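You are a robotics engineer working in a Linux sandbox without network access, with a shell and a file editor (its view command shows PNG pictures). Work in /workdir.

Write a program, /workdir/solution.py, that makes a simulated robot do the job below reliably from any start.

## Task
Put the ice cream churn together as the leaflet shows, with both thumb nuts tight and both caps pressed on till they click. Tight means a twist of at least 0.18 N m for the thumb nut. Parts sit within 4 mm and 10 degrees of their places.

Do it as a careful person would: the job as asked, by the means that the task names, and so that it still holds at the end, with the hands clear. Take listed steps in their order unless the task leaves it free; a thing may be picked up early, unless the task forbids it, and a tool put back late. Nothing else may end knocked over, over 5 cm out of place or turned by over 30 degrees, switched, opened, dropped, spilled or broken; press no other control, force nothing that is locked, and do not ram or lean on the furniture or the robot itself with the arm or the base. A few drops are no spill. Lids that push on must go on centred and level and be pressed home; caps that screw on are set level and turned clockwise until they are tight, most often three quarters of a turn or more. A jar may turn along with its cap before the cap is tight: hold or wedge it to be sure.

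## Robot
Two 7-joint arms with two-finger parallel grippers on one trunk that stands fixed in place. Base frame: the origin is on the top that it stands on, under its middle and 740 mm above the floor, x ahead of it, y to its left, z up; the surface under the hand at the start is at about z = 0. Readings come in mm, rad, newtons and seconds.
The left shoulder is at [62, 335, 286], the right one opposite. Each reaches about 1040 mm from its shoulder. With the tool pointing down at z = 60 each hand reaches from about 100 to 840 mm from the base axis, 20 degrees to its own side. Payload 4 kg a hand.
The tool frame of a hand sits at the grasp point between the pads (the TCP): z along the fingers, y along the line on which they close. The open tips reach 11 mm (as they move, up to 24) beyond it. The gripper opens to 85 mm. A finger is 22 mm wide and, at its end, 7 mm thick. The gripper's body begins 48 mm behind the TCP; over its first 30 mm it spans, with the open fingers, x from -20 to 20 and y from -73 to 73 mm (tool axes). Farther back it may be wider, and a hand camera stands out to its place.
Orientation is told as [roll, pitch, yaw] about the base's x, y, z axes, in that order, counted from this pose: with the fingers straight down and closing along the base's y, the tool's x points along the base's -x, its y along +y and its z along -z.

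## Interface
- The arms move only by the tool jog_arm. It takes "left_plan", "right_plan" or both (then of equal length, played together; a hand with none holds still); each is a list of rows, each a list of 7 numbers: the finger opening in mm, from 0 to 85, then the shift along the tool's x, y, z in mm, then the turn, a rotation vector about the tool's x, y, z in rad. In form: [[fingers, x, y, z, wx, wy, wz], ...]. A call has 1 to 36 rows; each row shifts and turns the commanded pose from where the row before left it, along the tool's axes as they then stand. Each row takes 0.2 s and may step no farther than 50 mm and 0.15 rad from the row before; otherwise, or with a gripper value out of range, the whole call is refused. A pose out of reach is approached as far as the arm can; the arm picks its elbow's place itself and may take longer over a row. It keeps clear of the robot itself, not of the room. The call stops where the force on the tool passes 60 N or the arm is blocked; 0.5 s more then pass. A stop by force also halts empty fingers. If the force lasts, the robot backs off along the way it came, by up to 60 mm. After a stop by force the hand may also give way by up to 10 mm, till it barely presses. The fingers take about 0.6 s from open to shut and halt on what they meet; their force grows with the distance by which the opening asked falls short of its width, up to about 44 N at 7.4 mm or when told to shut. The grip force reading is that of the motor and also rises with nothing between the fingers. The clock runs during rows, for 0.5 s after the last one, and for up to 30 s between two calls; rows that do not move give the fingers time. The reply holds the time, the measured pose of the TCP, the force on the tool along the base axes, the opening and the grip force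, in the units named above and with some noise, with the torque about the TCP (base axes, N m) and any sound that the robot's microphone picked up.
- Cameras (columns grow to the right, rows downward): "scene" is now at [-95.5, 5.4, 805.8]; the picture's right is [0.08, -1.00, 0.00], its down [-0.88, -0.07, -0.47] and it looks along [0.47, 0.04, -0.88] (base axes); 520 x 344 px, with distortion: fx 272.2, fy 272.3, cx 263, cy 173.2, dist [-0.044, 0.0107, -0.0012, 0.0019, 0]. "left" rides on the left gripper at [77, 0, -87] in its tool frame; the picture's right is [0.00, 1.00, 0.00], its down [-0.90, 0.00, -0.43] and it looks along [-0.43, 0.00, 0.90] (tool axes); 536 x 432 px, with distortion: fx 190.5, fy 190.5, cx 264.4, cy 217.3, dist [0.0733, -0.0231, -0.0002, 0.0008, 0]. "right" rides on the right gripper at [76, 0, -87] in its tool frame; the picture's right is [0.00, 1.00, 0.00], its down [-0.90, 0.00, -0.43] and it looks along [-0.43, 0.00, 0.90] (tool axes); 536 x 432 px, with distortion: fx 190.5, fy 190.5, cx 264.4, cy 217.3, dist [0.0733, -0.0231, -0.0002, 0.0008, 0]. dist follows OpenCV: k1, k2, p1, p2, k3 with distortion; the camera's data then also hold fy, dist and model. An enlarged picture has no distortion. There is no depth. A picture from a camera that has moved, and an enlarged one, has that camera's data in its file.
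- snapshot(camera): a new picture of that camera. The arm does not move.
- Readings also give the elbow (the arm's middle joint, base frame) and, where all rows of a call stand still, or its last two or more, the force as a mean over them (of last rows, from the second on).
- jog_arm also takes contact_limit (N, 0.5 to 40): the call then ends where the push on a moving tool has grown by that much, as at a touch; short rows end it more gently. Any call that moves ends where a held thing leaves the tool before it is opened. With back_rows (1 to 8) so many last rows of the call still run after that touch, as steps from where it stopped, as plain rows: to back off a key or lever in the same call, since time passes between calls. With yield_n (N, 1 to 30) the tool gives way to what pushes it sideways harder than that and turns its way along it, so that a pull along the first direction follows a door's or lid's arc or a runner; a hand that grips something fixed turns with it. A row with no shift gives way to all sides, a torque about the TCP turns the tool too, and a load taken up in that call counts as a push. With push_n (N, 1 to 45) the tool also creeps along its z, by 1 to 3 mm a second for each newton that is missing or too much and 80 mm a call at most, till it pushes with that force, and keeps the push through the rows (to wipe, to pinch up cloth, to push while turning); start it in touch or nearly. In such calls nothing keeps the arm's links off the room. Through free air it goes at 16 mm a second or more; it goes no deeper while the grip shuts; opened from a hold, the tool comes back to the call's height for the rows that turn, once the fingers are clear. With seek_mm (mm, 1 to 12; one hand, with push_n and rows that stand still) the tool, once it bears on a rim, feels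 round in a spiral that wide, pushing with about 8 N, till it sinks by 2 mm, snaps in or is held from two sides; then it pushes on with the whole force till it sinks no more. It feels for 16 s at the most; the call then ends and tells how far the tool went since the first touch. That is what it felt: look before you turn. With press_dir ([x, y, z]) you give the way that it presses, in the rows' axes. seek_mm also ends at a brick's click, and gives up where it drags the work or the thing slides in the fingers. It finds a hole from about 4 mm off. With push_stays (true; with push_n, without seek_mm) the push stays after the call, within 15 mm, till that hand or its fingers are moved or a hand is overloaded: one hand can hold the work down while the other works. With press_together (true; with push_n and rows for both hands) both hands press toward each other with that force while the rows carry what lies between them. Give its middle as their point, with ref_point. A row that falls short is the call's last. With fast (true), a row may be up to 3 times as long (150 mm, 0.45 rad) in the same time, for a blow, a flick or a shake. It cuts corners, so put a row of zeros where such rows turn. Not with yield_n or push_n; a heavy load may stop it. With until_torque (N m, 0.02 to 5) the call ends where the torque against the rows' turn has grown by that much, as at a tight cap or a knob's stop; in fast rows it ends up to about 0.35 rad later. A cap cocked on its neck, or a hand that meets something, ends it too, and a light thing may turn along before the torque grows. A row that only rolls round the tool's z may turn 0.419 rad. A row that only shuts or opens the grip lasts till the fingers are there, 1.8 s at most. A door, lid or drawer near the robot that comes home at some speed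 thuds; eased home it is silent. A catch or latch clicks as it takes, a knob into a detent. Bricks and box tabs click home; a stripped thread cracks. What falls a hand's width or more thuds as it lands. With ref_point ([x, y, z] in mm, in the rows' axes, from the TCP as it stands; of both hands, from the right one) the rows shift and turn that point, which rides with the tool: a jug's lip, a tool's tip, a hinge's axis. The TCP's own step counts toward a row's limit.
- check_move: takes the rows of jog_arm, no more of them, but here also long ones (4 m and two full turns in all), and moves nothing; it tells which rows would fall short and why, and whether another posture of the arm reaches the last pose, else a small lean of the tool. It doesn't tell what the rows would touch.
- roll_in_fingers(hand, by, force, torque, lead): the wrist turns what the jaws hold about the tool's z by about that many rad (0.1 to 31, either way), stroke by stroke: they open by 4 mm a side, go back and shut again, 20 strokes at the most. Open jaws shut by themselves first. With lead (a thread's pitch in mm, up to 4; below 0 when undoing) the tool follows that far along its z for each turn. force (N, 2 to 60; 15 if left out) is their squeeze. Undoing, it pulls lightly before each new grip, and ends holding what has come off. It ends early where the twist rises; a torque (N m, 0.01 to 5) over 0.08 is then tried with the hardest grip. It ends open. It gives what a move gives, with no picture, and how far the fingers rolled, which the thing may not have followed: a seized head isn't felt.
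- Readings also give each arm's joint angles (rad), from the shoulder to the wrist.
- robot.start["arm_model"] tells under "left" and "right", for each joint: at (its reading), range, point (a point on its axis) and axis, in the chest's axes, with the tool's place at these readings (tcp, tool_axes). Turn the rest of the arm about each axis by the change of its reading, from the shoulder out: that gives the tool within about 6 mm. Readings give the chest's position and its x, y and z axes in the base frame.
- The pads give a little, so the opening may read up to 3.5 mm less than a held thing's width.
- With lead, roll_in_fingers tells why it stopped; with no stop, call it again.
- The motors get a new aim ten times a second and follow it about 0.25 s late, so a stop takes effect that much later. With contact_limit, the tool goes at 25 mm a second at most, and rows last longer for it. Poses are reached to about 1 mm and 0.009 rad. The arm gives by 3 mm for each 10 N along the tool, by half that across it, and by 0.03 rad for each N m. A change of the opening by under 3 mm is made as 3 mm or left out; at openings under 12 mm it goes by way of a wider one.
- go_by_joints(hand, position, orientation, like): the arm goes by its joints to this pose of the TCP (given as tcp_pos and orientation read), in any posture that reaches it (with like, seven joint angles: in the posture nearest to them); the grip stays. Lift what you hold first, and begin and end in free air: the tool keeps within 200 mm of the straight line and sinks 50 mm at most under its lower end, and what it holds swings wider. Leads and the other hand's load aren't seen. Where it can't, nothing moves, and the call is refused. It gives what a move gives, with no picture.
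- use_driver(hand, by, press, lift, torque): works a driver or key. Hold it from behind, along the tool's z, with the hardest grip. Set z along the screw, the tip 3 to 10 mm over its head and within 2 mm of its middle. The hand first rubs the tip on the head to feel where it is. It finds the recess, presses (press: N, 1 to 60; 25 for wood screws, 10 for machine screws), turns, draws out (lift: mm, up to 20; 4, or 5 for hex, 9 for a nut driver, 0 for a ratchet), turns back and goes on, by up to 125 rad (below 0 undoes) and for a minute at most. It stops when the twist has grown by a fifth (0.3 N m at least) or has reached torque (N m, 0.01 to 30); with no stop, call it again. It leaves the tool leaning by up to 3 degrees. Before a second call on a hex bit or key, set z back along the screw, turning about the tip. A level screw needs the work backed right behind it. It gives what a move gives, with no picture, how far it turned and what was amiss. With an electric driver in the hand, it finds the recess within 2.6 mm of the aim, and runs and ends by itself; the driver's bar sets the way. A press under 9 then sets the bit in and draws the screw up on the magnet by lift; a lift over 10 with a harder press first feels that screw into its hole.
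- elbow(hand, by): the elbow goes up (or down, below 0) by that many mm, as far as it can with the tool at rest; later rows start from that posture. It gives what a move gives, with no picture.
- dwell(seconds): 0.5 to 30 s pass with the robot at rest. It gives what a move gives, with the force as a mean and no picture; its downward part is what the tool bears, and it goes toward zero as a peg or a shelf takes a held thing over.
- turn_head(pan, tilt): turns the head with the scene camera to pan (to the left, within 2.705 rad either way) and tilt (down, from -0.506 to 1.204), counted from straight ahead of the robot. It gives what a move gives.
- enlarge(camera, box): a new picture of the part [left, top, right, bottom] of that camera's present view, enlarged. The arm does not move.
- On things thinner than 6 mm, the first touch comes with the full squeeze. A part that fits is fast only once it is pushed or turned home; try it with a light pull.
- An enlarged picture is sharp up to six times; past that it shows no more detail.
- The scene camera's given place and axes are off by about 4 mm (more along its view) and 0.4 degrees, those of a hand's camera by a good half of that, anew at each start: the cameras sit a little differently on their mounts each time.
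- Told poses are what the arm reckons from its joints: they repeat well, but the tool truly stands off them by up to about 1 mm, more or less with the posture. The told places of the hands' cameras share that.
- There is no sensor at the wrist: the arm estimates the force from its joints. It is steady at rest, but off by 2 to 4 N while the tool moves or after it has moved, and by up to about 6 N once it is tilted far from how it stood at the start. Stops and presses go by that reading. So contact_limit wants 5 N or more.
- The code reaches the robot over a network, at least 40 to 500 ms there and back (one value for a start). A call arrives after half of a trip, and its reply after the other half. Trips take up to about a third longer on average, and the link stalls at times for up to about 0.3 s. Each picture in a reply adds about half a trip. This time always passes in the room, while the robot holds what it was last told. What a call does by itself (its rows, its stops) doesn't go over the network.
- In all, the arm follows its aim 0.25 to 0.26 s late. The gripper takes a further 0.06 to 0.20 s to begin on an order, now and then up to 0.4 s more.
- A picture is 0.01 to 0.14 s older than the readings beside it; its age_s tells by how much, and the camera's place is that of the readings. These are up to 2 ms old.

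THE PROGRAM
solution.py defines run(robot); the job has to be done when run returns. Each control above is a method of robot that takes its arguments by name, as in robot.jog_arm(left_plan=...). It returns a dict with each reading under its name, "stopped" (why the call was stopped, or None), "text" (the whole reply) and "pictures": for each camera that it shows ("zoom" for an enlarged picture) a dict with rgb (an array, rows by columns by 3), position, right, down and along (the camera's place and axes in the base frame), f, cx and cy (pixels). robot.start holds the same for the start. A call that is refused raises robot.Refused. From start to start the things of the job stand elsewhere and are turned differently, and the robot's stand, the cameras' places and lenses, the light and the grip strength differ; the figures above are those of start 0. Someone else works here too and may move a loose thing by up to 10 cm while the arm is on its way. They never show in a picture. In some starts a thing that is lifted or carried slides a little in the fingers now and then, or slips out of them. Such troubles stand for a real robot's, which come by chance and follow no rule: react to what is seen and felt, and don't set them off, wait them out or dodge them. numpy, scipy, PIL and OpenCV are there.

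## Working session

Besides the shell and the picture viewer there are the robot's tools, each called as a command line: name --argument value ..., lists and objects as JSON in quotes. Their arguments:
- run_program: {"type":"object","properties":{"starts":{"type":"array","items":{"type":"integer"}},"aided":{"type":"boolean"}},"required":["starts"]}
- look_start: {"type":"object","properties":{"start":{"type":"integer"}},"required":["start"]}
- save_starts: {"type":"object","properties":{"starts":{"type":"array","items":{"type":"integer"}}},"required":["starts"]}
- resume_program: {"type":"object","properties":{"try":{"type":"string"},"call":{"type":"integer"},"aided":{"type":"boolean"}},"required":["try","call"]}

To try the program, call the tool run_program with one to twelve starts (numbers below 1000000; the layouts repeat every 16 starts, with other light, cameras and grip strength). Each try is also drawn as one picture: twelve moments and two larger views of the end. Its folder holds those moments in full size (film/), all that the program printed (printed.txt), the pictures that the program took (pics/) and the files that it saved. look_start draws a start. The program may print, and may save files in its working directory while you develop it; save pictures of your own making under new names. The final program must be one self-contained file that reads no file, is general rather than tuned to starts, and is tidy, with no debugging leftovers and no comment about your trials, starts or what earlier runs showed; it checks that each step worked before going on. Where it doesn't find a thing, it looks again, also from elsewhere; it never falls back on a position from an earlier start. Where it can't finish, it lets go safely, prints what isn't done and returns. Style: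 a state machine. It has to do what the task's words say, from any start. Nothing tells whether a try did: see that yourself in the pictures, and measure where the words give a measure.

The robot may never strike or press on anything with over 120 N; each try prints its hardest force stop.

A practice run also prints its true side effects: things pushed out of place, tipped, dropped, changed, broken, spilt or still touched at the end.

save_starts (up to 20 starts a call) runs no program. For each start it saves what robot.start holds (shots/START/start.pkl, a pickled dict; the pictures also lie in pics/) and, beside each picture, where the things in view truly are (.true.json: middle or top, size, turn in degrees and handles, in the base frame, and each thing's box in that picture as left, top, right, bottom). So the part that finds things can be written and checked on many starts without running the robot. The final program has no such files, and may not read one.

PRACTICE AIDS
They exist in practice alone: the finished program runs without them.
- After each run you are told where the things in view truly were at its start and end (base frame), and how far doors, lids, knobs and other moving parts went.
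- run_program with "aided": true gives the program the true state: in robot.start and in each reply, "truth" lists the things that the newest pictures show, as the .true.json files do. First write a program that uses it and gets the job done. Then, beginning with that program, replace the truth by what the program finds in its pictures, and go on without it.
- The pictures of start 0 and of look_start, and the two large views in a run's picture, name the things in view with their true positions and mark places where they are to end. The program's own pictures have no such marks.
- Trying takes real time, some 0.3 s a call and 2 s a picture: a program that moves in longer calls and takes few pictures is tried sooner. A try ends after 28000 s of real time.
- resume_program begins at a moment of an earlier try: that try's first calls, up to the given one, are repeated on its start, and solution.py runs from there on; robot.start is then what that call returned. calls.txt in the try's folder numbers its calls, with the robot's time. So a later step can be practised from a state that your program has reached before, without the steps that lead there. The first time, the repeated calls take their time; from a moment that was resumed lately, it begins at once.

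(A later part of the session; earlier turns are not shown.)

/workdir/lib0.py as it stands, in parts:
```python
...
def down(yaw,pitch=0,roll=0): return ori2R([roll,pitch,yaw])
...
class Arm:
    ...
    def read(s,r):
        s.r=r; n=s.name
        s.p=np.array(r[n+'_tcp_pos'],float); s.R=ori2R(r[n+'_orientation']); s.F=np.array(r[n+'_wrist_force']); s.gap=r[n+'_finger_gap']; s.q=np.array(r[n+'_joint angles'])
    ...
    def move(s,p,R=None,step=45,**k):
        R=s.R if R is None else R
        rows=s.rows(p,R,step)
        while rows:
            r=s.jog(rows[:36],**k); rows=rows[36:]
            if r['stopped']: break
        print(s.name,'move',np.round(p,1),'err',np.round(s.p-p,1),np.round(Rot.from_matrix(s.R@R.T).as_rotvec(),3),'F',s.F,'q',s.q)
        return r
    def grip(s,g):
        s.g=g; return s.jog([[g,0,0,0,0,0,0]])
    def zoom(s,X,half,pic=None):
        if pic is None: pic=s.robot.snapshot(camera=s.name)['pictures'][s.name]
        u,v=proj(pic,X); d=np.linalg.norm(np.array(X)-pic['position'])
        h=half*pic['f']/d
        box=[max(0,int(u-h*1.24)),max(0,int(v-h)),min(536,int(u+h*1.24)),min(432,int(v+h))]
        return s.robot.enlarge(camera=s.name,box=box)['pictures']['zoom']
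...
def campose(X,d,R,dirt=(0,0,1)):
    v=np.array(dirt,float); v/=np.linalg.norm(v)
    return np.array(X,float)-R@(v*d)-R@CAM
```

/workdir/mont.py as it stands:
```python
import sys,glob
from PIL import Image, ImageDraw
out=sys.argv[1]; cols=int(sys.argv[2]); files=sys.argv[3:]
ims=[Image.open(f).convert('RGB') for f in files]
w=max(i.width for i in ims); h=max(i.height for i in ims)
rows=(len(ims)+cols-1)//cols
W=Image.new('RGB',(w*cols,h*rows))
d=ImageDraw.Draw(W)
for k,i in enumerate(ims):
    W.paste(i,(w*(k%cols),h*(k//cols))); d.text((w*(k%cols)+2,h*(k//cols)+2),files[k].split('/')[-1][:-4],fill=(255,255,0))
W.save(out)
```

run_program --starts '[0]' --aided true

```text
start 0: the program ran to its end; ended at 25 s after 42 calls; force stops 0; side effects: none; picture: runs/006_start0/film.png
truly, at the start (base frame, mm): churn tub middle [414.0, 6.0, 81.0], turned 114.0 degrees; cream can middle [286.0, -184.0, 53.0], turned -147.0 degrees; dasher shaft middle [81.0, -152.0, 83.0], turned 45.0 degrees; can lid middle [192.0, 115.0, 13.0], turned 179.0 degrees; wooden scraper middle [198.0, -269.0, 51.0], turned 45.0 degrees; wooden scraper middle [156.0, -226.0, 51.0], turned 45.0 degrees; bridge bar middle [400.0, 272.0, 5.0], turned 43.0 degrees; bearing collar middle [672.0, 369.0, 4.0], turned 103.0 degrees; crank arm middle [570.0, 159.0, 37.0], turned 3.0 degrees; crank grip middle [535.0, 365.0, 25.0], turned -71.0 degrees; thumb nut middle [462.0, 181.0, 8.0], turned 91.0 degrees; thumb nut middle [533.0, 291.0, 8.0], turned 151.0 degrees; shaft cap middle [617.0, 82.0, 9.0], turned -31.0 degrees; grip cap middle [688.0, 149.0, 8.0], turned -170.0 degrees; leaflet middle [353.0, 497.0, 133.0], turned 42.0 degrees
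truly, at the end (base frame, mm): churn tub middle [414.0, 6.0, 81.0], turned 114.0 degrees; cream can middle [286.0, -184.0, 53.0], turned -147.0 degrees; dasher shaft middle [81.0, -152.0, 83.0], turned 45.0 degrees; can lid middle [192.0, 115.0, 13.0], turned 179.0 degrees; wooden scraper middle [198.0, -269.0, 51.0], turned 45.0 degrees; wooden scraper middle [156.0, -226.0, 51.0], turned 45.0 degrees; bridge bar middle [400.0, 272.0, 5.0], turned 43.0 degrees; bearing collar middle [672.0, 369.0, 4.0], turned 103.0 degrees; crank arm middle [570.0, 159.0, 37.0], turned 3.0 degrees; crank grip middle [535.0, 365.0, 25.0], turned -71.0 degrees; thumb nut middle [462.0, 181.0, 8.0], turned 91.0 degrees; thumb nut middle [533.0, 291.0, 8.0], turned 151.0 degrees; shaft cap middle [617.0, 82.0, 9.0], turned -31.0 degrees; grip cap middle [688.0, 149.0, 8.0], turned -170.0 degrees; leaflet middle [353.0, 497.0, 133.0], turned 42.0 degrees
 'tilt': 0, 'foot_top_z': [0.0, 18.0]}, {'name': 'grip cap', 'centre': [688.0, 149.0, 8.0], 'size': [16.0, 16.0, 16.0], 'yaw': -170.0, 'tilt': 0, 'foot_top_z': [0.0, 16.0]}, {'name': 'leaflet', 'centre': [353.0, 497.0, 133.0], 'size': [420.0, 193.0, 265.0], 'yaw': 42.0, 'tilt': 0, 'foot_top_z': [0.0, 265.0]}]
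right move [491.   6. 303.] err [ 0.   0.1 -0.2] [0.    0.004 0.   ] F [0.2 0.6 0.5] q [ 0.651  0.59  -0.016  1.054  0.007  1.501  2.478]
right move [491.   6. 233.] err [-0.2 -0.3  0.6] [0. 0. 0.] F [-1.2 -0.2  1. ] q [ 0.665  0.618  0.009  1.23  -0.005  1.293  2.485]
right move [450.3  97.4 213. ] err [ 0.5  0.3 -0.5] [0. 0. 0.] F [0.2 0.  0.3] q [ 0.82   0.716 -0.017  1.119  0.012  1.307  2.306]
right move [325.4  97.4 219.2] err [-0.4 -0.4 -0.1] [ 0.    -0.002  0.   ] F [-1.   0.8 -0.3] q [ 0.998  0.529 -0.023  1.436  0.014  1.175  2.117]
right move [ 400 -100  300] err [-0.2  1.3  0. ] [ 0.    -0.002  0.002] F [ 0.  -0.2 -0.6] q [ 0.628  0.257  0.044  1.583 -0.01   1.3    2.559]
right move [ 363. -184.  199.] err [-0.4 -0.6 -0.1] [ 0.002 -0.004  0.   ] F [-1.1  1.5 -0.2] q [ 0.494  0.199  0.059  2.019 -0.016  0.918  2.716]
right move [ 363. -184.  173.] err [ 0.1  0.4 -0.1] [0.    0.005 0.   ] F [-0.6  1.3  1.1] q [ 0.487  0.251  0.052  2.054 -0.021  0.841  2.719]
right move [ 259. -184.  233.] err [-0.4  0.4  0.2] [ 0.002 -0.003  0.   ] F [-0.1  0.5  0.5] q [ 5.880e-01 -5.400e-02 -4.000e-02  2.171e+00 -2.000e-03  1.021e+00
  2.515e+00]
right move [ 300 -200  300] err [ 0.2  0.4 -0.4] [0.001 0.001 0.   ] F [-0.7  0.7 -0.7] q [ 0.527 -0.065  0.035  1.948  0.     1.257  2.651]
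right move [ 217. -210.  293.] err [0.1 0.5 0. ] [-0.007 -0.005 -0.002] F [-0.2  0.4 -0.6] q [ 0.648 -0.246 -0.01   2.112  0.007  1.276  2.482]
right move [135.5 -97.6 250. ] err [-1.3  0.6  0.9] [ 0.    0.01 -0.  ] F [ 0.8  1.5 -0.3] q [ 0.935 -0.077 -0.284  2.122 -0.033  1.096  2.723]
right move [134.2 -97.  290.9] err [ 0.6 -0.6  0.6] [ 0.003 -0.003  0.002] F [-0.3  0.1 -0.1] q [ 0.929 -0.124 -0.272  2.021 -0.044  1.243  2.744]
right move [ 149.6 -220.6  235. ] err [-2.8 20.7  8.8] [ 0.    -0.004 -0.274] F [-0.9  1.1  0.7] q [ 2.681 -0.785  0.74   2.339  0.503  1.457  3.053]
right move [ 207.4 -277.4  133. ] err [-60.6  77.6 110.9] [ 0.    -0.004 -0.275] F [-0.8  1.1  0.6] q [ 2.679 -0.784  0.74   2.337  0.503  1.457  3.053]
right move [ 122.6 -192.5  142. ] err [23.4 -7.4 98.2] [ 0.001 -0.004 -0.258] F [-0.7 -0.1  0.4] q [ 2.69  -0.787  0.747  2.349  0.51   1.447  3.06 ]
```

```bash
cd /workdir; python3 mont.py pics/m.png 4 runs/006_start0/pics/*zoom.png
```

```text
(no output)
```

View /workdir/pics/m.png

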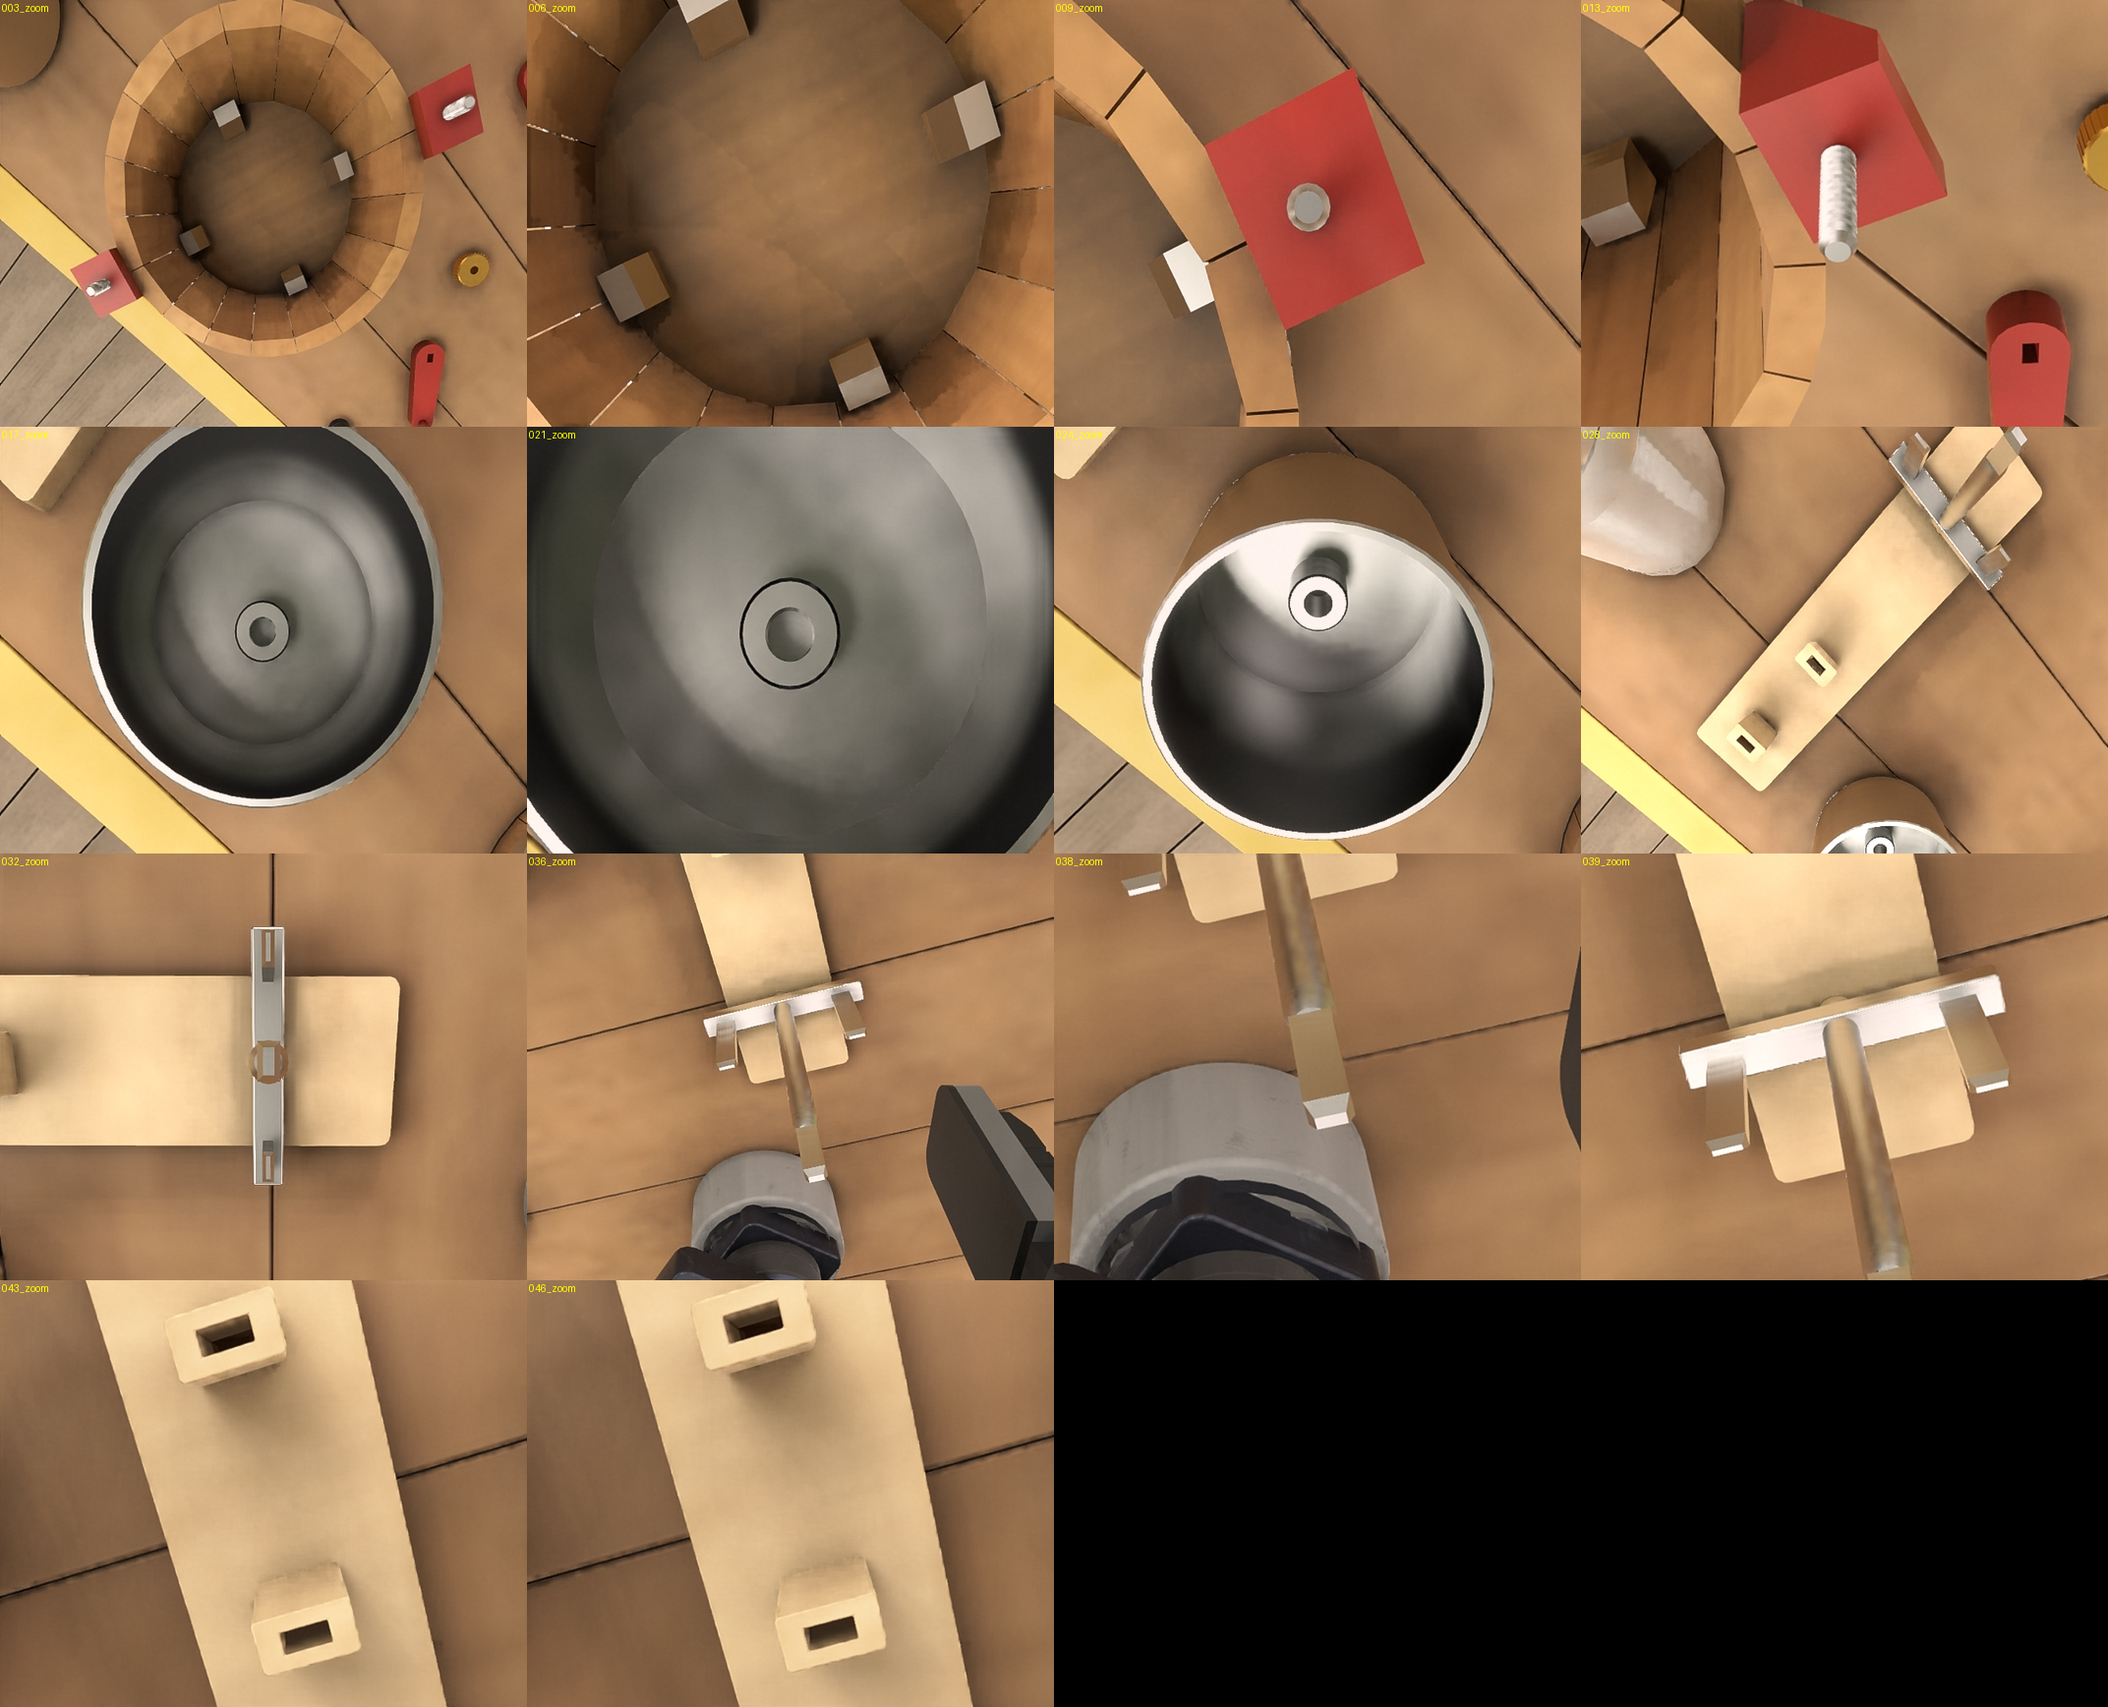

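```bash
cd /workdir; cat > ex.py <<'E'
def run(robot):
    a=Arm(robot,'left'); b=Arm(robot,'right')
    b.move([400,-300,330])
    def shot(X,d,yaw,half,pitch=0,dirt=(0,0,1)):
        R=down(yaw,pitch); p=campose(X,d,R,dirt)
        r=a.move(p,R)
        a.zoom(X,half)
    a.move([480,250,380])
    shot([400,272,10],260,-0.82,125)
    shot([462,181,16],150,-0.82,22)
    shot([462,181,8],170,-0.82,22,0,(-.85,0,1))
    shot([535,365,50],150,-0.82,25)
    shot([535,365,25],190,-0.82,38,0,(-.85,0,1))
    a.move(a.p+[0,0,60])
    shot([672,369,8],170,-0.82,22)
    shot([672,369,4],210,-0.82,22,0,(-.85,0,1))
    a.move(a.p+[0,0,80])
    shot([570,159,14],200,-1.5,55)
    shot([570,159,37],230,-1.5,60,0,(-.85,0,1))
    shot([688,149,16],180,-1.0,20)
    shot([688,149,8],220,-1.0,20,0,(-.85,0,1))
    a.move([650,100,140])
    shot([617,82,18],180,-1.0,22)
    shot([617,82,9],250,-1.0,22,0,(-.85,0,1))
    a.move([600,100,280])
    a.move([250,100,280])
    shot([192,115,25],200,-1.5,65)
    shot([192,115,13],220,-1.5,65,0,(-.85,0,1))
E
cat lib0.py ex.py > solution.py
```

```text
(no output)
```

run_program --starts '[0]' --aided true

```text
start 0: the program ran to its end; ended at 47 s after 52 calls; force stops 0; side effects: none; picture: runs/007_start0/film.png
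truly, at the start (base frame, mm): churn tub middle [414.0, 6.0, 81.0], turned 114.0 degrees; cream can middle [286.0, -184.0, 53.0], turned -147.0 degrees; dasher shaft middle [81.0, -152.0, 83.0], turned 45.0 degrees; can lid middle [192.0, 115.0, 13.0], turned 179.0 degrees; wooden scraper middle [198.0, -269.0, 51.0], turned 45.0 degrees; wooden scraper middle [156.0, -226.0, 51.0], turned 45.0 degrees; bridge bar middle [400.0, 272.0, 5.0], turned 43.0 degrees; bearing collar middle [672.0, 369.0, 4.0], turned 103.0 degrees; crank arm middle [570.0, 159.0, 37.0], turned 3.0 degrees; crank grip middle [535.0, 365.0, 25.0], turned -71.0 degrees; thumb nut middle [462.0, 181.0, 8.0], turned 91.0 degrees; thumb nut middle [533.0, 291.0, 8.0], turned 151.0 degrees; shaft cap middle [617.0, 82.0, 9.0], turned -31.0 degrees; grip cap middle [688.0, 149.0, 8.0], turned -170.0 degrees; leaflet middle [353.0, 497.0, 133.0], turned 42.0 degrees
truly, at the end (base frame, mm): churn tub middle [414.0, 6.0, 81.0], turned 114.0 degrees; cream can middle [286.0, -184.0, 53.0], turned -147.0 degrees; dasher shaft middle [81.0, -152.0, 83.0], turned 45.0 degrees; can lid middle [192.0, 115.0, 13.0], turned 179.0 degrees; wooden scraper middle [198.0, -269.0, 51.0], turned 45.0 degrees; wooden scraper middle [156.0, -226.0, 51.0], turned 45.0 degrees; bridge bar middle [400.0, 272.0, 5.0], turned 43.0 degrees; bearing collar middle [672.0, 369.0, 4.0], turned 103.0 degrees; crank arm middle [570.0, 159.0, 37.0], turned 3.0 degrees; crank grip middle [535.0, 365.0, 25.0], turned -71.0 degrees; thumb nut middle [462.0, 181.0, 8.0], turned 91.0 degrees; thumb nut middle [533.0, 291.0, 8.0], turned 151.0 degrees; shaft cap middle [617.0, 82.0, 9.0], turned -31.0 degrees; grip cap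 middle [688.0, 149.0, 8.0], turned -170.0 degrees; leaflet middle [353.0, 497.0, 133.0], turned 42.0 degrees
23 -0.506  0.585 -2.199]
left move [587.5 308.7 113. ] err [ 0.4 -0.7 -0.9] [0.001 0.004 0.   ] F [-1.1 -1.  -0.6] q [ 0.356  0.754  0.55   1.499 -0.433  1.016 -2.019]
left move [503.6 398.7  82.8] err [ 0.8 -0.2  0.3] [-0.004 -0.001 -0.002] F [0.9 0.1 0.2] q [ 0.19   0.654  0.524  1.824 -0.452  0.782 -1.749]
left move [504.4 398.5 143.1] err [-0.1  0.1  0.3] [ 0.002 -0.001  0.002] F [-0.8  0.3 -1.5] q [ 0.239  0.557  0.588  1.761 -0.374  0.935 -1.815]
left move [724.5 312.7  91. ] err [-0.6  0.6 -0.4] [-0.001  0.001 -0.   ] F [-1.  -0.2 -1.1] q [ 0.204  1.079  0.531  0.841 -0.478  1.318 -2.126]
left move [631.7 412.1  77. ] err [ 1.1 -1.4 -0.8] [ 0.     0.003 -0.002] F [-0.1  0.4  0.8] q [ 0.124  0.897  0.52   1.319 -0.464  1.047 -1.855]
left move [632.8 410.7 156.2] err [-0.6  0.2 -0.3] [-0.001 -0.001 -0.   ] F [-0.1 -0.6 -1. ] q [ 0.134  0.799  0.555  1.236 -0.415  1.22  -1.895]
left move [575.4  82.2 127. ] err [0.2 1.7 0.3] [ 0.005 -0.003  0.001] F [-0.9 -0.1 -0.4] q [ 0.651  0.792  0.391  1.302 -0.302  1.105 -1.874]
left move [564.9 230.8 125.2] err [-0.6 -1.2 -1.7] [-0.001 -0.002 -0.001] F [-0.6 -0.1  0.8] q [ 0.428  0.681  0.387  1.546 -0.295  0.972 -1.593]
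left move [729.6  84.2 109. ] err [-0.2  0.2  1.4] [ 0.002  0.004 -0.005] F [-1.4 -0.4  0.2] q [ 0.415  1.255  0.478  0.319 -0.452  1.604 -2.405]
left move [652.6 204.1  88.6] err [-0.  -1.3 -2. ] [-0.004  0.     0.002] F [ 0.4 -0.2  0.6] q [ 0.429  0.93   0.471  1.183 -0.419  1.121 -2.087]
left move [650 100 140] err [0.3 1.4 0.9] [-0.001 -0.001  0.001] F [-0.2 -0.4 -1. ] q [ 0.564  0.935  0.49   0.977 -0.405  1.311 -2.292]
left move [658.6  17.2 111. ] err [ 0.1 -0.2  0.2] [0.    0.    0.003] F [-1.2  0.2 -1. ] q [ 0.627  1.086  0.482  0.735 -0.428  1.391 -2.45 ]
left move [571.1 153.5 112.5] err [ 0.4  0.1 -0.1] [-0.001 -0.003  0.002] F [-0.1  0.2  0.2] q [ 0.607  0.763  0.487  1.454 -0.389  1.019 -2.173]
left move [600 100 280] err [-0.2 -1.2 -0.2] [0.002 0.001 0.   ] F [-1.   1.3 -0.6] q [ 0.625  0.73   0.527  0.934 -0.34   1.55  -2.351]
left move [250 100 280] err [-0.3  1.4  0.1] [-0.001 -0.006 -0.002] F [-0.5  0.5  0.1] q [ 1.281e+00 -2.000e-03  4.050e-01  1.955e+00  7.000e-03  1.185e+00
 -3.023e+00]
left move [197.4  38.2 138. ] err [-1.3  0.3 -0.2] [ 0.002  0.003 -0.006] F [0.3 0.3 0.4] q [ 1.356  0.293  0.283  2.162 -0.129  0.703 -2.621]
left move [187.4 180.3  93.6] err [  0.9 -17.9   5.3] [-0.003  0.005  0.005] F [ 0.2 -0.5 -1. ] q [ 1.019  0.206  0.136  2.532 -0.086  0.407 -2.454]
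```

```bash
cd /workdir; python3 mont.py pics/m.png 4 $(ls -d runs/* | tail -1)/pics/*zoom.png
```

```text
(no output)
```

View /workdir/pics/m.png

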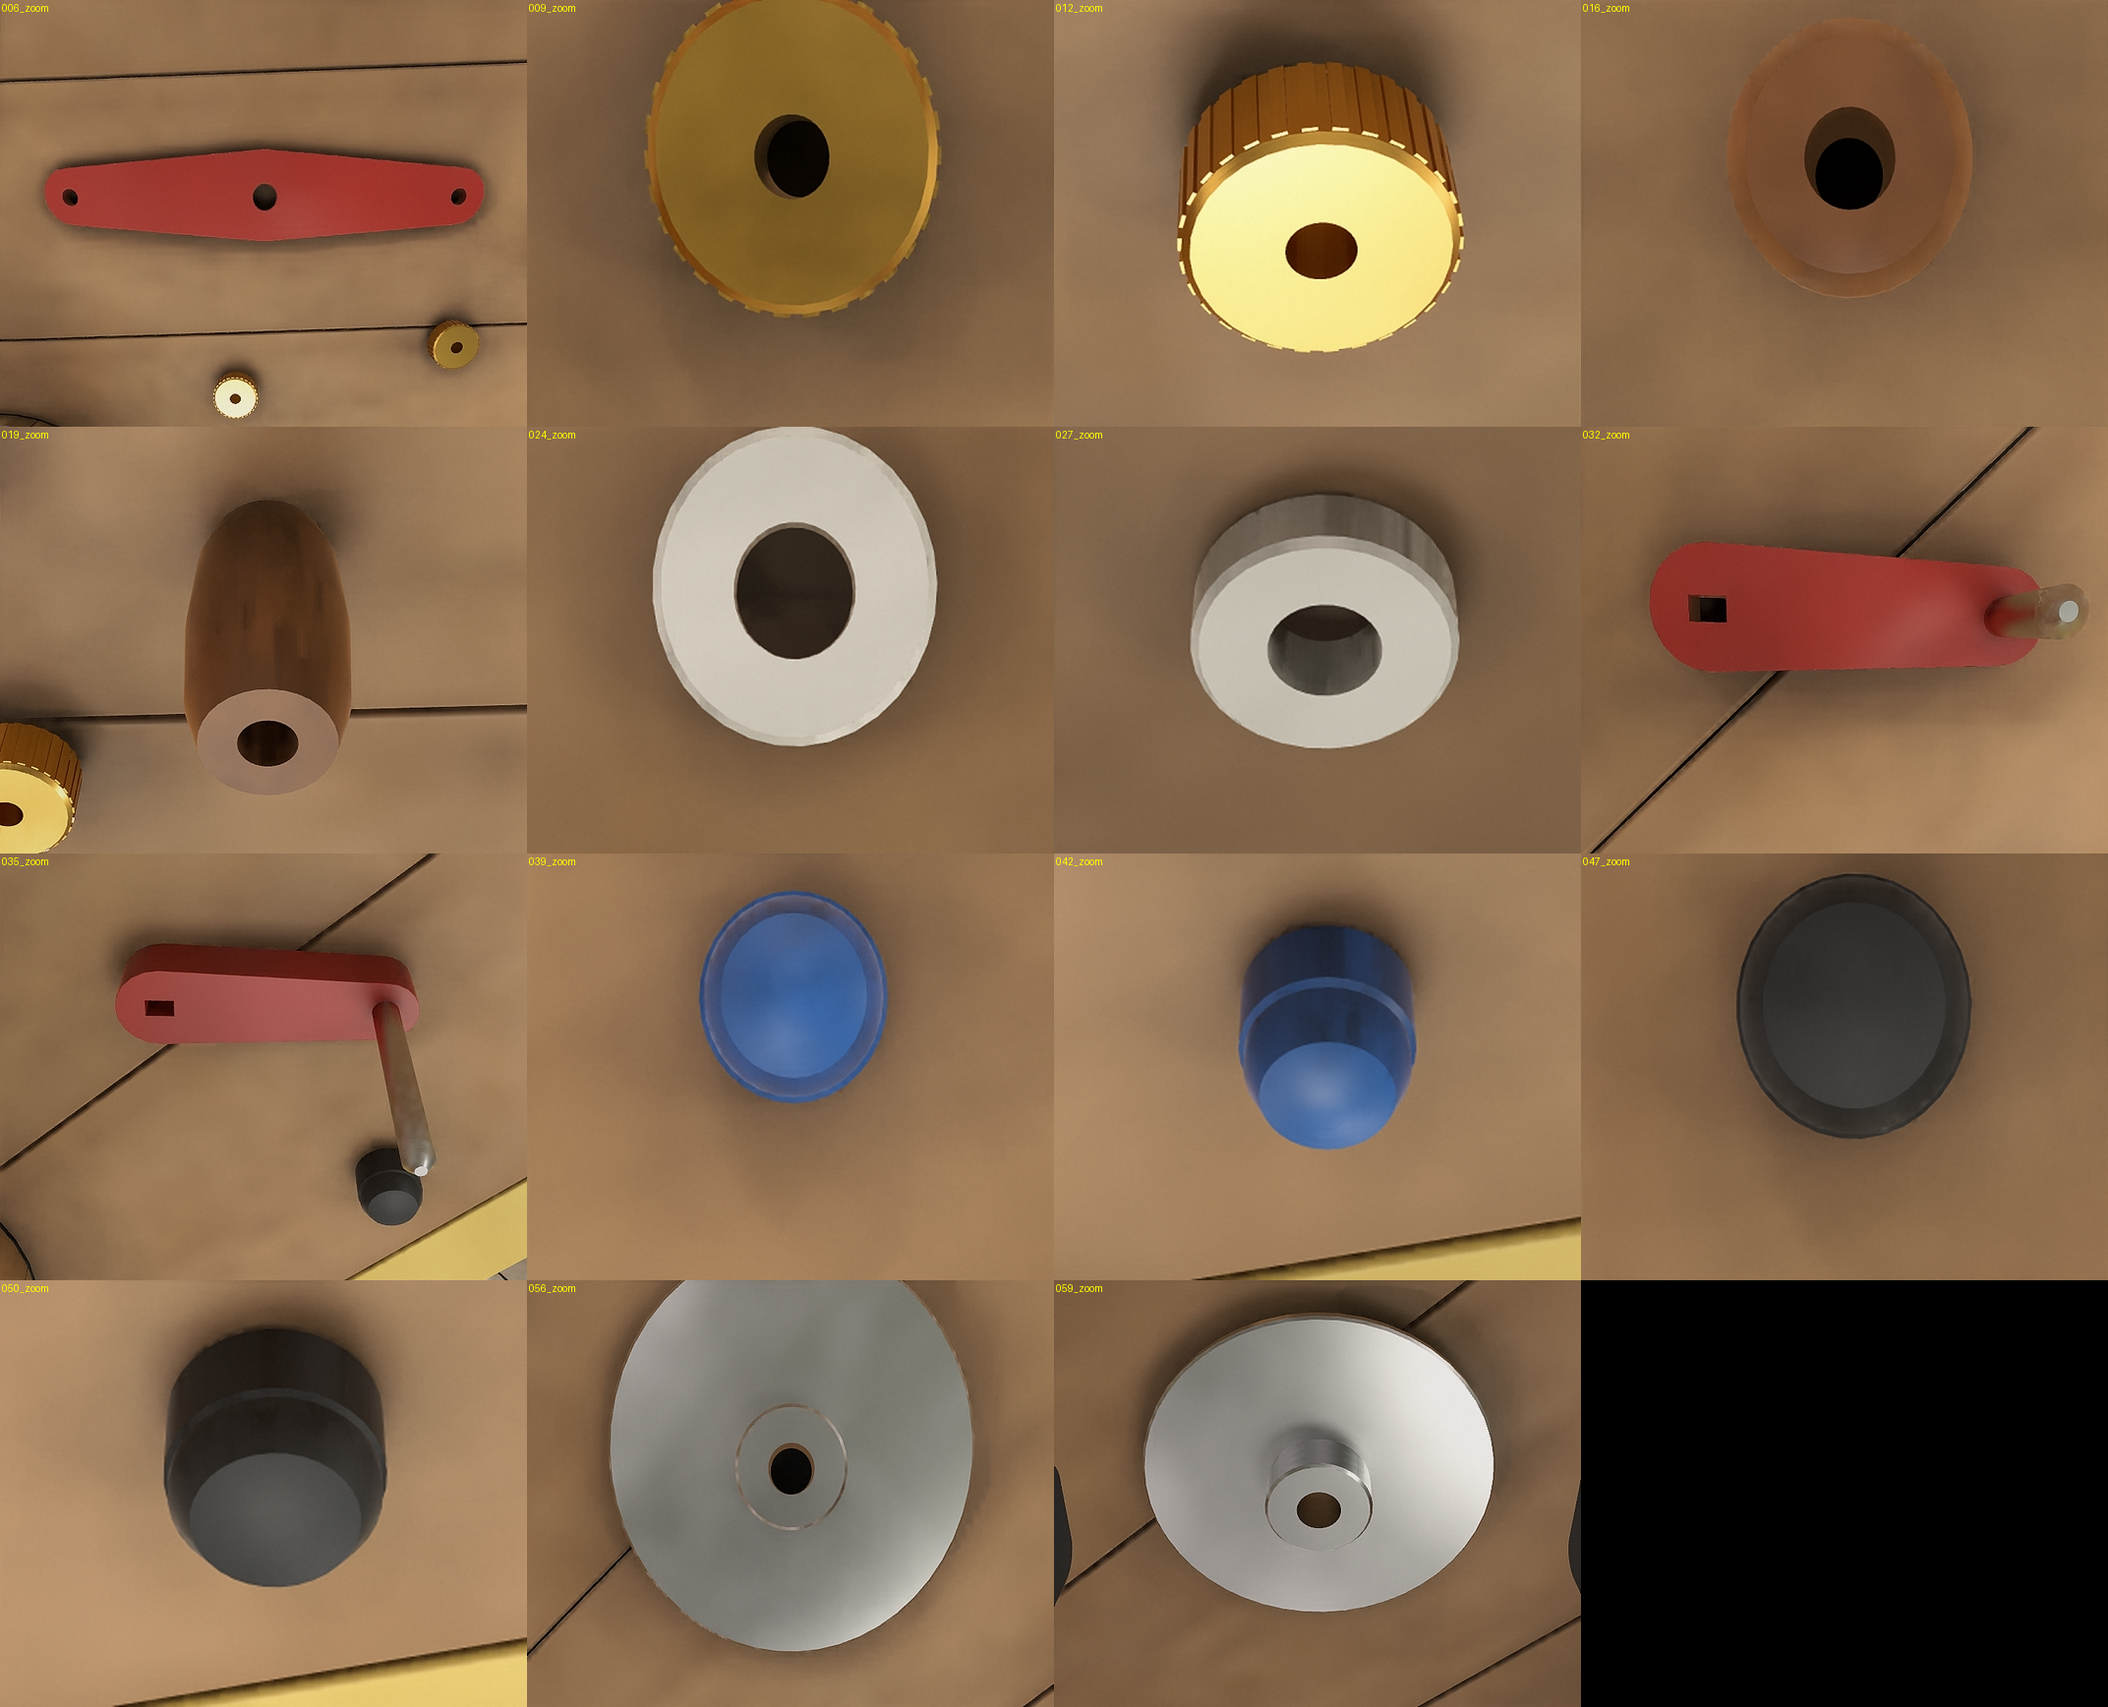

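```bash
cd /workdir; cat > ex.py <<'E'
def run(robot):
    a=Arm(robot,'left'); b=Arm(robot,'right')
    def shot(a,X,d,yaw,half,pitch=0,dirt=(0,0,1)):
        R=down(yaw,pitch); p=campose(X,d,R,dirt)
        r=a.move(p,R)
        a.zoom(X,half)
    # start 5: dasher 165,-250 yaw 90; scrapers 270,330; look from +x side backwards is hard; look from the side
    a.move([450,400,380])
    b.move([400,-250,330])
    shot(b,[165,-250,167],170,0.0,50)
    b.move([400,-250,330])
    # look toward -x with camera side: tool pitched +, dir forward of the camera
    shot(b,[165,-250,90],330,0.0,95,0.5,(0.35,0,1))
    pic=robot.snapshot(camera='right')['pictures']['right']
    b.zoom([165,-250,150],30,pic); b.zoom([165,-250,50],55,pic); b.zoom([270,-250,50],45,pic); b.zoom([330,-250,50],45,pic)
    b.move([480,-250,300],down(0))
    b.move([520,-250,130],down(0,0.55))
    pic=robot.snapshot(camera='right')['pictures']['right']
    b.zoom([165,-250,90],95,pic);b.zoom([165,-250,150],35,pic); b.zoom([165,-250,50],55,pic); b.zoom([330,-250,50],45,pic)
    b.move([520,-250,300],down(0,0.0))
    b.move([520,-50,300],down(0,0.0))
    b.move([560,-50,130],down(0,0.55))
    pic=robot.snapshot(camera='right')['pictures']['right']
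    b.zoom([222,106,80],110,pic);b.zoom([177,-118,53],70,pic); b.zoom([331,-107,13],55,pic); b.zoom([393,36,37],55,pic)
    b.move([520,-50,330],down(0,0.0))
    # gripper seen by other hand
    b.move([520,-120,330],down(np.pi/2,0.0))
    a.move([520,150,330],down(-np.pi/2,-0.9))
    pic=robot.snapshot(camera='left')['pictures']['left']
    for g in (85,40,14):
        b.grip(g); a.zoom(b.p+[0,0,70],110,pic)
    b.move([520,-120,330],down(0,0.0))
    a.zoom(b.p+[0,0,70],110,pic)
    b.grip(85)
    a.zoom(b.p+[0,0,70],110,pic)
E
cat lib0.py ex.py > solution.py
```

```text
(no output)
```

run_program --starts '[5]' --aided true

```text
start 5: the program crashed; ended at 11 s after 11 calls; force stops 0; side effects: none; picture: runs/008_start5/film.png
truly, at the start (base frame, mm): churn tub middle [222.0, 106.0, 81.0], turned -23.0 degrees; cream can middle [177.0, -118.0, 53.0], turned 167.0 degrees; dasher shaft middle [165.0, -250.0, 83.0], turned 90.0 degrees; can lid middle [331.0, -107.0, 13.0], turned -119.0 degrees; wooden scraper middle [330.0, -250.0, 51.0], turned 90.0 degrees; wooden scraper middle [270.0, -250.0, 51.0], turned 90.0 degrees; bridge bar middle [174.0, 429.0, 5.0], turned 98.0 degrees; bearing collar middle [310.0, 327.0, 4.0], turned -149.0 degrees; crank arm middle [393.0, 36.0, 37.0], turned -85.0 degrees; crank grip middle [394.0, 457.0, 25.0], turned 35.0 degrees; thumb nut middle [259.0, 558.0, 8.0], turned 103.0 degrees; thumb nut middle [396.0, 253.0, 8.0], turned 87.0 degrees; shaft cap middle [299.0, 447.0, 9.0], turned -135.0 degrees; grip cap middle [227.0, 269.0, 8.0], turned -95.0 degrees
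truly, at the end (base frame, mm): churn tub middle [222.0, 106.0, 81.0], turned -23.0 degrees; cream can middle [177.0, -118.0, 53.0], turned 167.0 degrees; dasher shaft middle [165.0, -250.0, 83.0], turned 90.0 degrees; can lid middle [331.0, -107.0, 13.0], turned -119.0 degrees; wooden scraper middle [330.0, -250.0, 51.0], turned 90.0 degrees; wooden scraper middle [270.0, -250.0, 51.0], turned 90.0 degrees; bridge bar middle [174.0, 429.0, 5.0], turned 98.0 degrees; bearing collar middle [310.0, 327.0, 4.0], turned -149.0 degrees; crank arm middle [393.0, 36.0, 37.0], turned -85.0 degrees; crank grip middle [394.0, 457.0, 25.0], turned 35.0 degrees; thumb nut middle [259.0, 558.0, 8.0], turned 103.0 degrees; thumb nut middle [396.0, 253.0, 8.0], turned 87.0 degrees; shaft cap middle [299.0, 447.0, 9.0], turned -135.0 degrees; grip cap middle [227.0, 269.0, 8.0], turned -95.0 degrees
left move [450 400 380] err [ 0.2 -0.3 -0.1] [0.004 0.002 0.   ] F [-1.2  1.1 -0.6] q [ 0.141  0.197  0.407  1.415 -0.073  1.543 -2.88 ]
right move [ 400 -250  330] err [ 0.   0.5 -0.2] [-0.     0.     0.002] F [0.2 0.6 0.9] q [ 0.36   0.098  0.147  1.682 -0.016  1.363  2.93 ]
right move [ 242. -250.  250.] err [1.2 0.3 0.2] [ 0.     0.002 -0.002] F [1.1 0.7 0.3] q [ 0.494 -0.199  0.072  2.225  0.016  1.114  2.71 ]
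right move [ 400 -250  330] err [-1.4 -0.2  0.1] [-0.    -0.002  0.   ] F [ 1.1  0.3 -1.7] q [ 0.41   0.093  0.204  1.688 -0.019  1.363  2.937]
right move [ 435.9 -250.   197.8] err [ 0.  0. -1.] [0.003 0.001 0.003] F [ 0.6 -1.7 -0.3] q [ 0.206  0.651  0.098  1.426 -0.115  1.567  3.061]
Traceback (most recent call last):
  File "solution.py", line 71, in run
    b.zoom([165,-250,150],30,pic); b.zoom([165,-250,50],55,pic); b.zoom([270,-250,50],45,pic); b.zoom([330,-250,50],45,pic)
    ~~~~~~^^^^^^^^^^^^^^^^^^^^^^^
  File "solution.py", line 47, in zoom
    return s.robot.enlarge(camera=s.name,box=box)['pictures']['zoom']
           ~~~~~~~~~~~~~~~^^^^^^^^^^^^^^^^^^^^^^^
Refused: -36 is not a number from 0 to 432
```

```bash
cd /workdir; python3 mont.py pics/m.png 5 $(ls -d runs/* | tail -1)/pics/*zoom.png
```

```text
(no output)
```

View /workdir/pics/m.png

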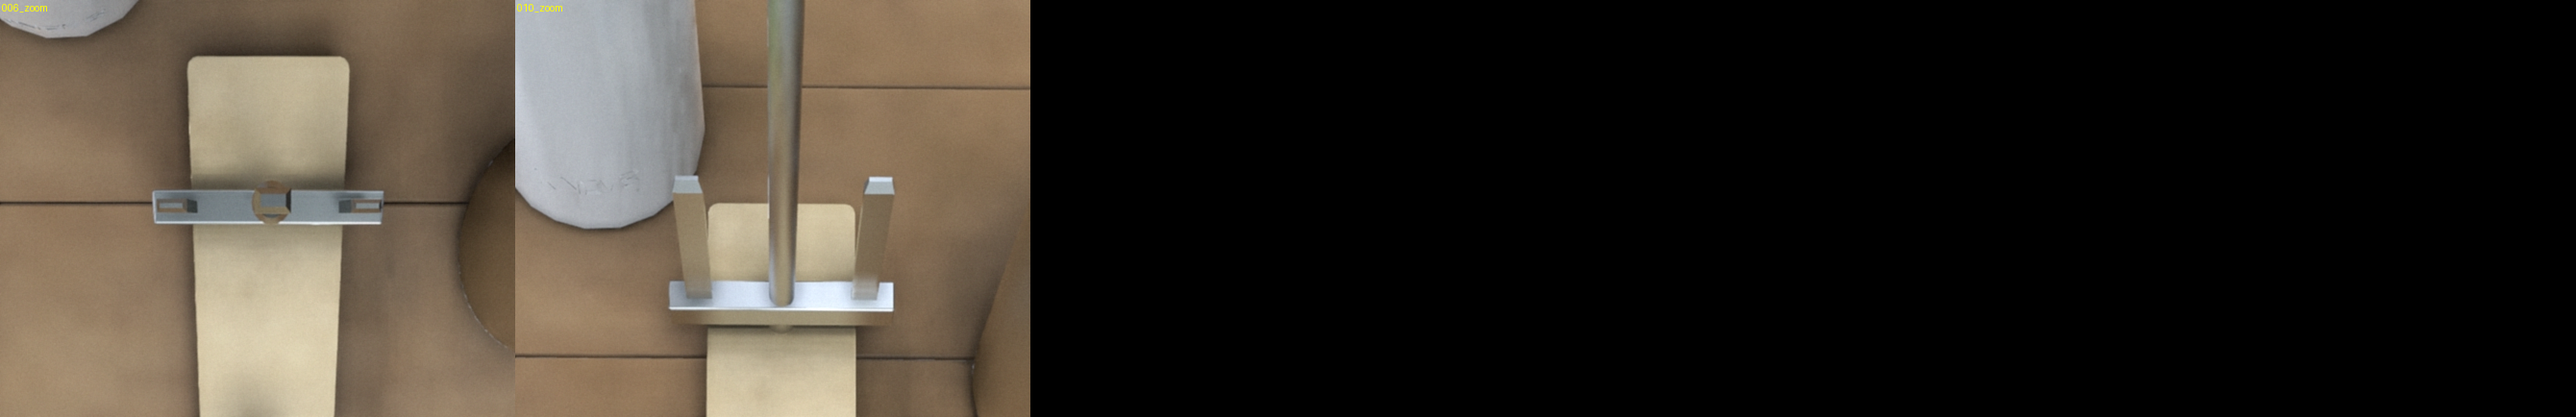

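```bash
cd /workdir; python3 - <<'E'
s=open('lib0.py').read()
s=s.replace("        return s.robot.enlarge(camera=s.name,box=box)['pictures']['zoom']","        if box[2]-box[0]<10 or box[3]-box[1]<10: print('out of view',X); return None\n        return s.robot.enlarge(camera=s.name,box=box)['pictures']['zoom']")
open('lib0.py','w').write(s)
E
cat > ex.py <<'E'
def run(robot):
    a=Arm(robot,'left'); b=Arm(robot,'right')
    a.move([450,400,380])
    b.move([480,-290,330])
    b.move([430,-290,170],down(0,1.25))
    pic=robot.snapshot(camera='right')['pictures']['right']
    b.zoom([165,-250,90],95,pic);b.zoom([165,-250,150],35,pic); b.zoom([165,-250,50],55,pic); b.zoom([330,-250,50],45,pic);b.zoom([177,-118,53],70,pic); b.zoom([331,-107,13],55,pic)
    b.move([480,-50,200],down(0,1.25))
    pic=robot.snapshot(camera='right')['pictures']['right']
    b.zoom([222,106,80],110,pic);b.zoom([314,67,130],45,pic);b.zoom([177,-118,53],70,pic); b.zoom([331,-107,13],55,pic); b.zoom([393,36,37],55,pic)
    b.move([520,-50,330],down(0,0.0))
    b.move([520,-120,330],down(np.pi/2,0.0))
    a.move([520,150,330],down(-np.pi/2,-0.9))
    pic=robot.snapshot(camera='left')['pictures']['left']
    for g in (85,40,14):
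        b.grip(g); a.zoom(b.p+[0,0,70],110,pic)
    b.move([520,-120,330],down(0,0.0))
    a.zoom(b.p+[0,0,70],110,pic)
    b.grip(85)
    a.zoom(b.p+[0,0,70],110,pic)
E
cat lib0.py ex.py > solution.py
```

```text
(no output)
```

run_program --starts '[5]' --aided true

```text
start 5: the program ran to its end; ended at 27 s after 30 calls; force stops 0; side effects: none; picture: runs/009_start5/film.png
truly, at the start (base frame, mm): churn tub middle [222.0, 106.0, 81.0], turned -23.0 degrees; cream can middle [177.0, -118.0, 53.0], turned 167.0 degrees; dasher shaft middle [165.0, -250.0, 83.0], turned 90.0 degrees; can lid middle [331.0, -107.0, 13.0], turned -119.0 degrees; wooden scraper middle [330.0, -250.0, 51.0], turned 90.0 degrees; wooden scraper middle [270.0, -250.0, 51.0], turned 90.0 degrees; bridge bar middle [174.0, 429.0, 5.0], turned 98.0 degrees; bearing collar middle [310.0, 327.0, 4.0], turned -149.0 degrees; crank arm middle [393.0, 36.0, 37.0], turned -85.0 degrees; crank grip middle [394.0, 457.0, 25.0], turned 35.0 degrees; thumb nut middle [259.0, 558.0, 8.0], turned 103.0 degrees; thumb nut middle [396.0, 253.0, 8.0], turned 87.0 degrees; shaft cap middle [299.0, 447.0, 9.0], turned -135.0 degrees; grip cap middle [227.0, 269.0, 8.0], turned -95.0 degrees
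truly, at the end (base frame, mm): churn tub middle [222.0, 106.0, 81.0], turned -23.0 degrees; cream can middle [177.0, -118.0, 53.0], turned 167.0 degrees; dasher shaft middle [165.0, -250.0, 83.0], turned 90.0 degrees; can lid middle [331.0, -107.0, 13.0], turned -119.0 degrees; wooden scraper middle [330.0, -250.0, 51.0], turned 90.0 degrees; wooden scraper middle [270.0, -250.0, 51.0], turned 90.0 degrees; bridge bar middle [174.0, 429.0, 5.0], turned 98.0 degrees; bearing collar middle [310.0, 327.0, 4.0], turned -149.0 degrees; crank arm middle [393.0, 36.0, 37.0], turned -85.0 degrees; crank grip middle [394.0, 457.0, 25.0], turned 35.0 degrees; thumb nut middle [259.0, 558.0, 8.0], turned 103.0 degrees; thumb nut middle [396.0, 253.0, 8.0], turned 87.0 degrees; shaft cap middle [299.0, 447.0, 9.0], turned -135.0 degrees
left move [450 400 380] err [-0.1  0.8 -0.1] [0. 0. 0.] F [ 0.1  1.2 -1.3] q [ 0.136  0.195  0.407  1.415 -0.079  1.545 -2.873]
right move [ 480 -290  330] err [ 0.9 -0.1  0.3] [ 0.003 -0.     0.002] F [0.3 0.9 0. ] q [ 0.12   0.271  0.044  1.464 -0.016  1.408  3.065]
right move [ 430 -290  170] err [13.6  0.2 44.3] [-0.005 -0.348 -0.004] F [ 0.2 -0.3  0.3] q [-0.017  0.953 -0.185  1.04   0.024  2.053  2.974]
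right move [480 -50 200] err [ -34.9 -235.8   15.6] [-0.005 -0.358 -0.003] F [ 0.1 -0.6 -1.3] q [-0.031  0.955 -0.236  1.037  0.044  2.051  2.941]
out of view [314, 67, 130]
right move [520 -50 330] err [ 0.  -1.6  0.2] [ 0.005  0.002 -0.   ] F [0.8 1.8 0. ] q [ 0.368  0.586 -0.354  1.011  0.187  1.573  2.477]
right move [ 520 -120  330] err [-1.5 19.6 -0.2] [ 0.002 -0.002 -0.424] F [ 2.   0.5 -0.3] q [-0.047  1.084 -1.901  1.11   1.237  2.053  3.06 ]
left move [520 150 330] err [ 0.1  0.2 -0.1] [0.001 0.001 0.   ] F [ 1.4  2.6 -1.9] q [-0.086  0.45   0.077  1.59  -0.935  1.408 -1.1  ]
right move [ 520 -120  330] err [ 0.1 -0.2  0.2] [ 0.    -0.004  0.002] F [0.5 1.2 0.2] q [-0.143  0.841 -1.459  1.138  0.86   1.775  2.115]
```

```bash
cd /workdir; python3 mont.py pics/m.png 4 $(ls -d runs/* | tail -1)/pics/*zoom.png
```

```text
(no output)
```

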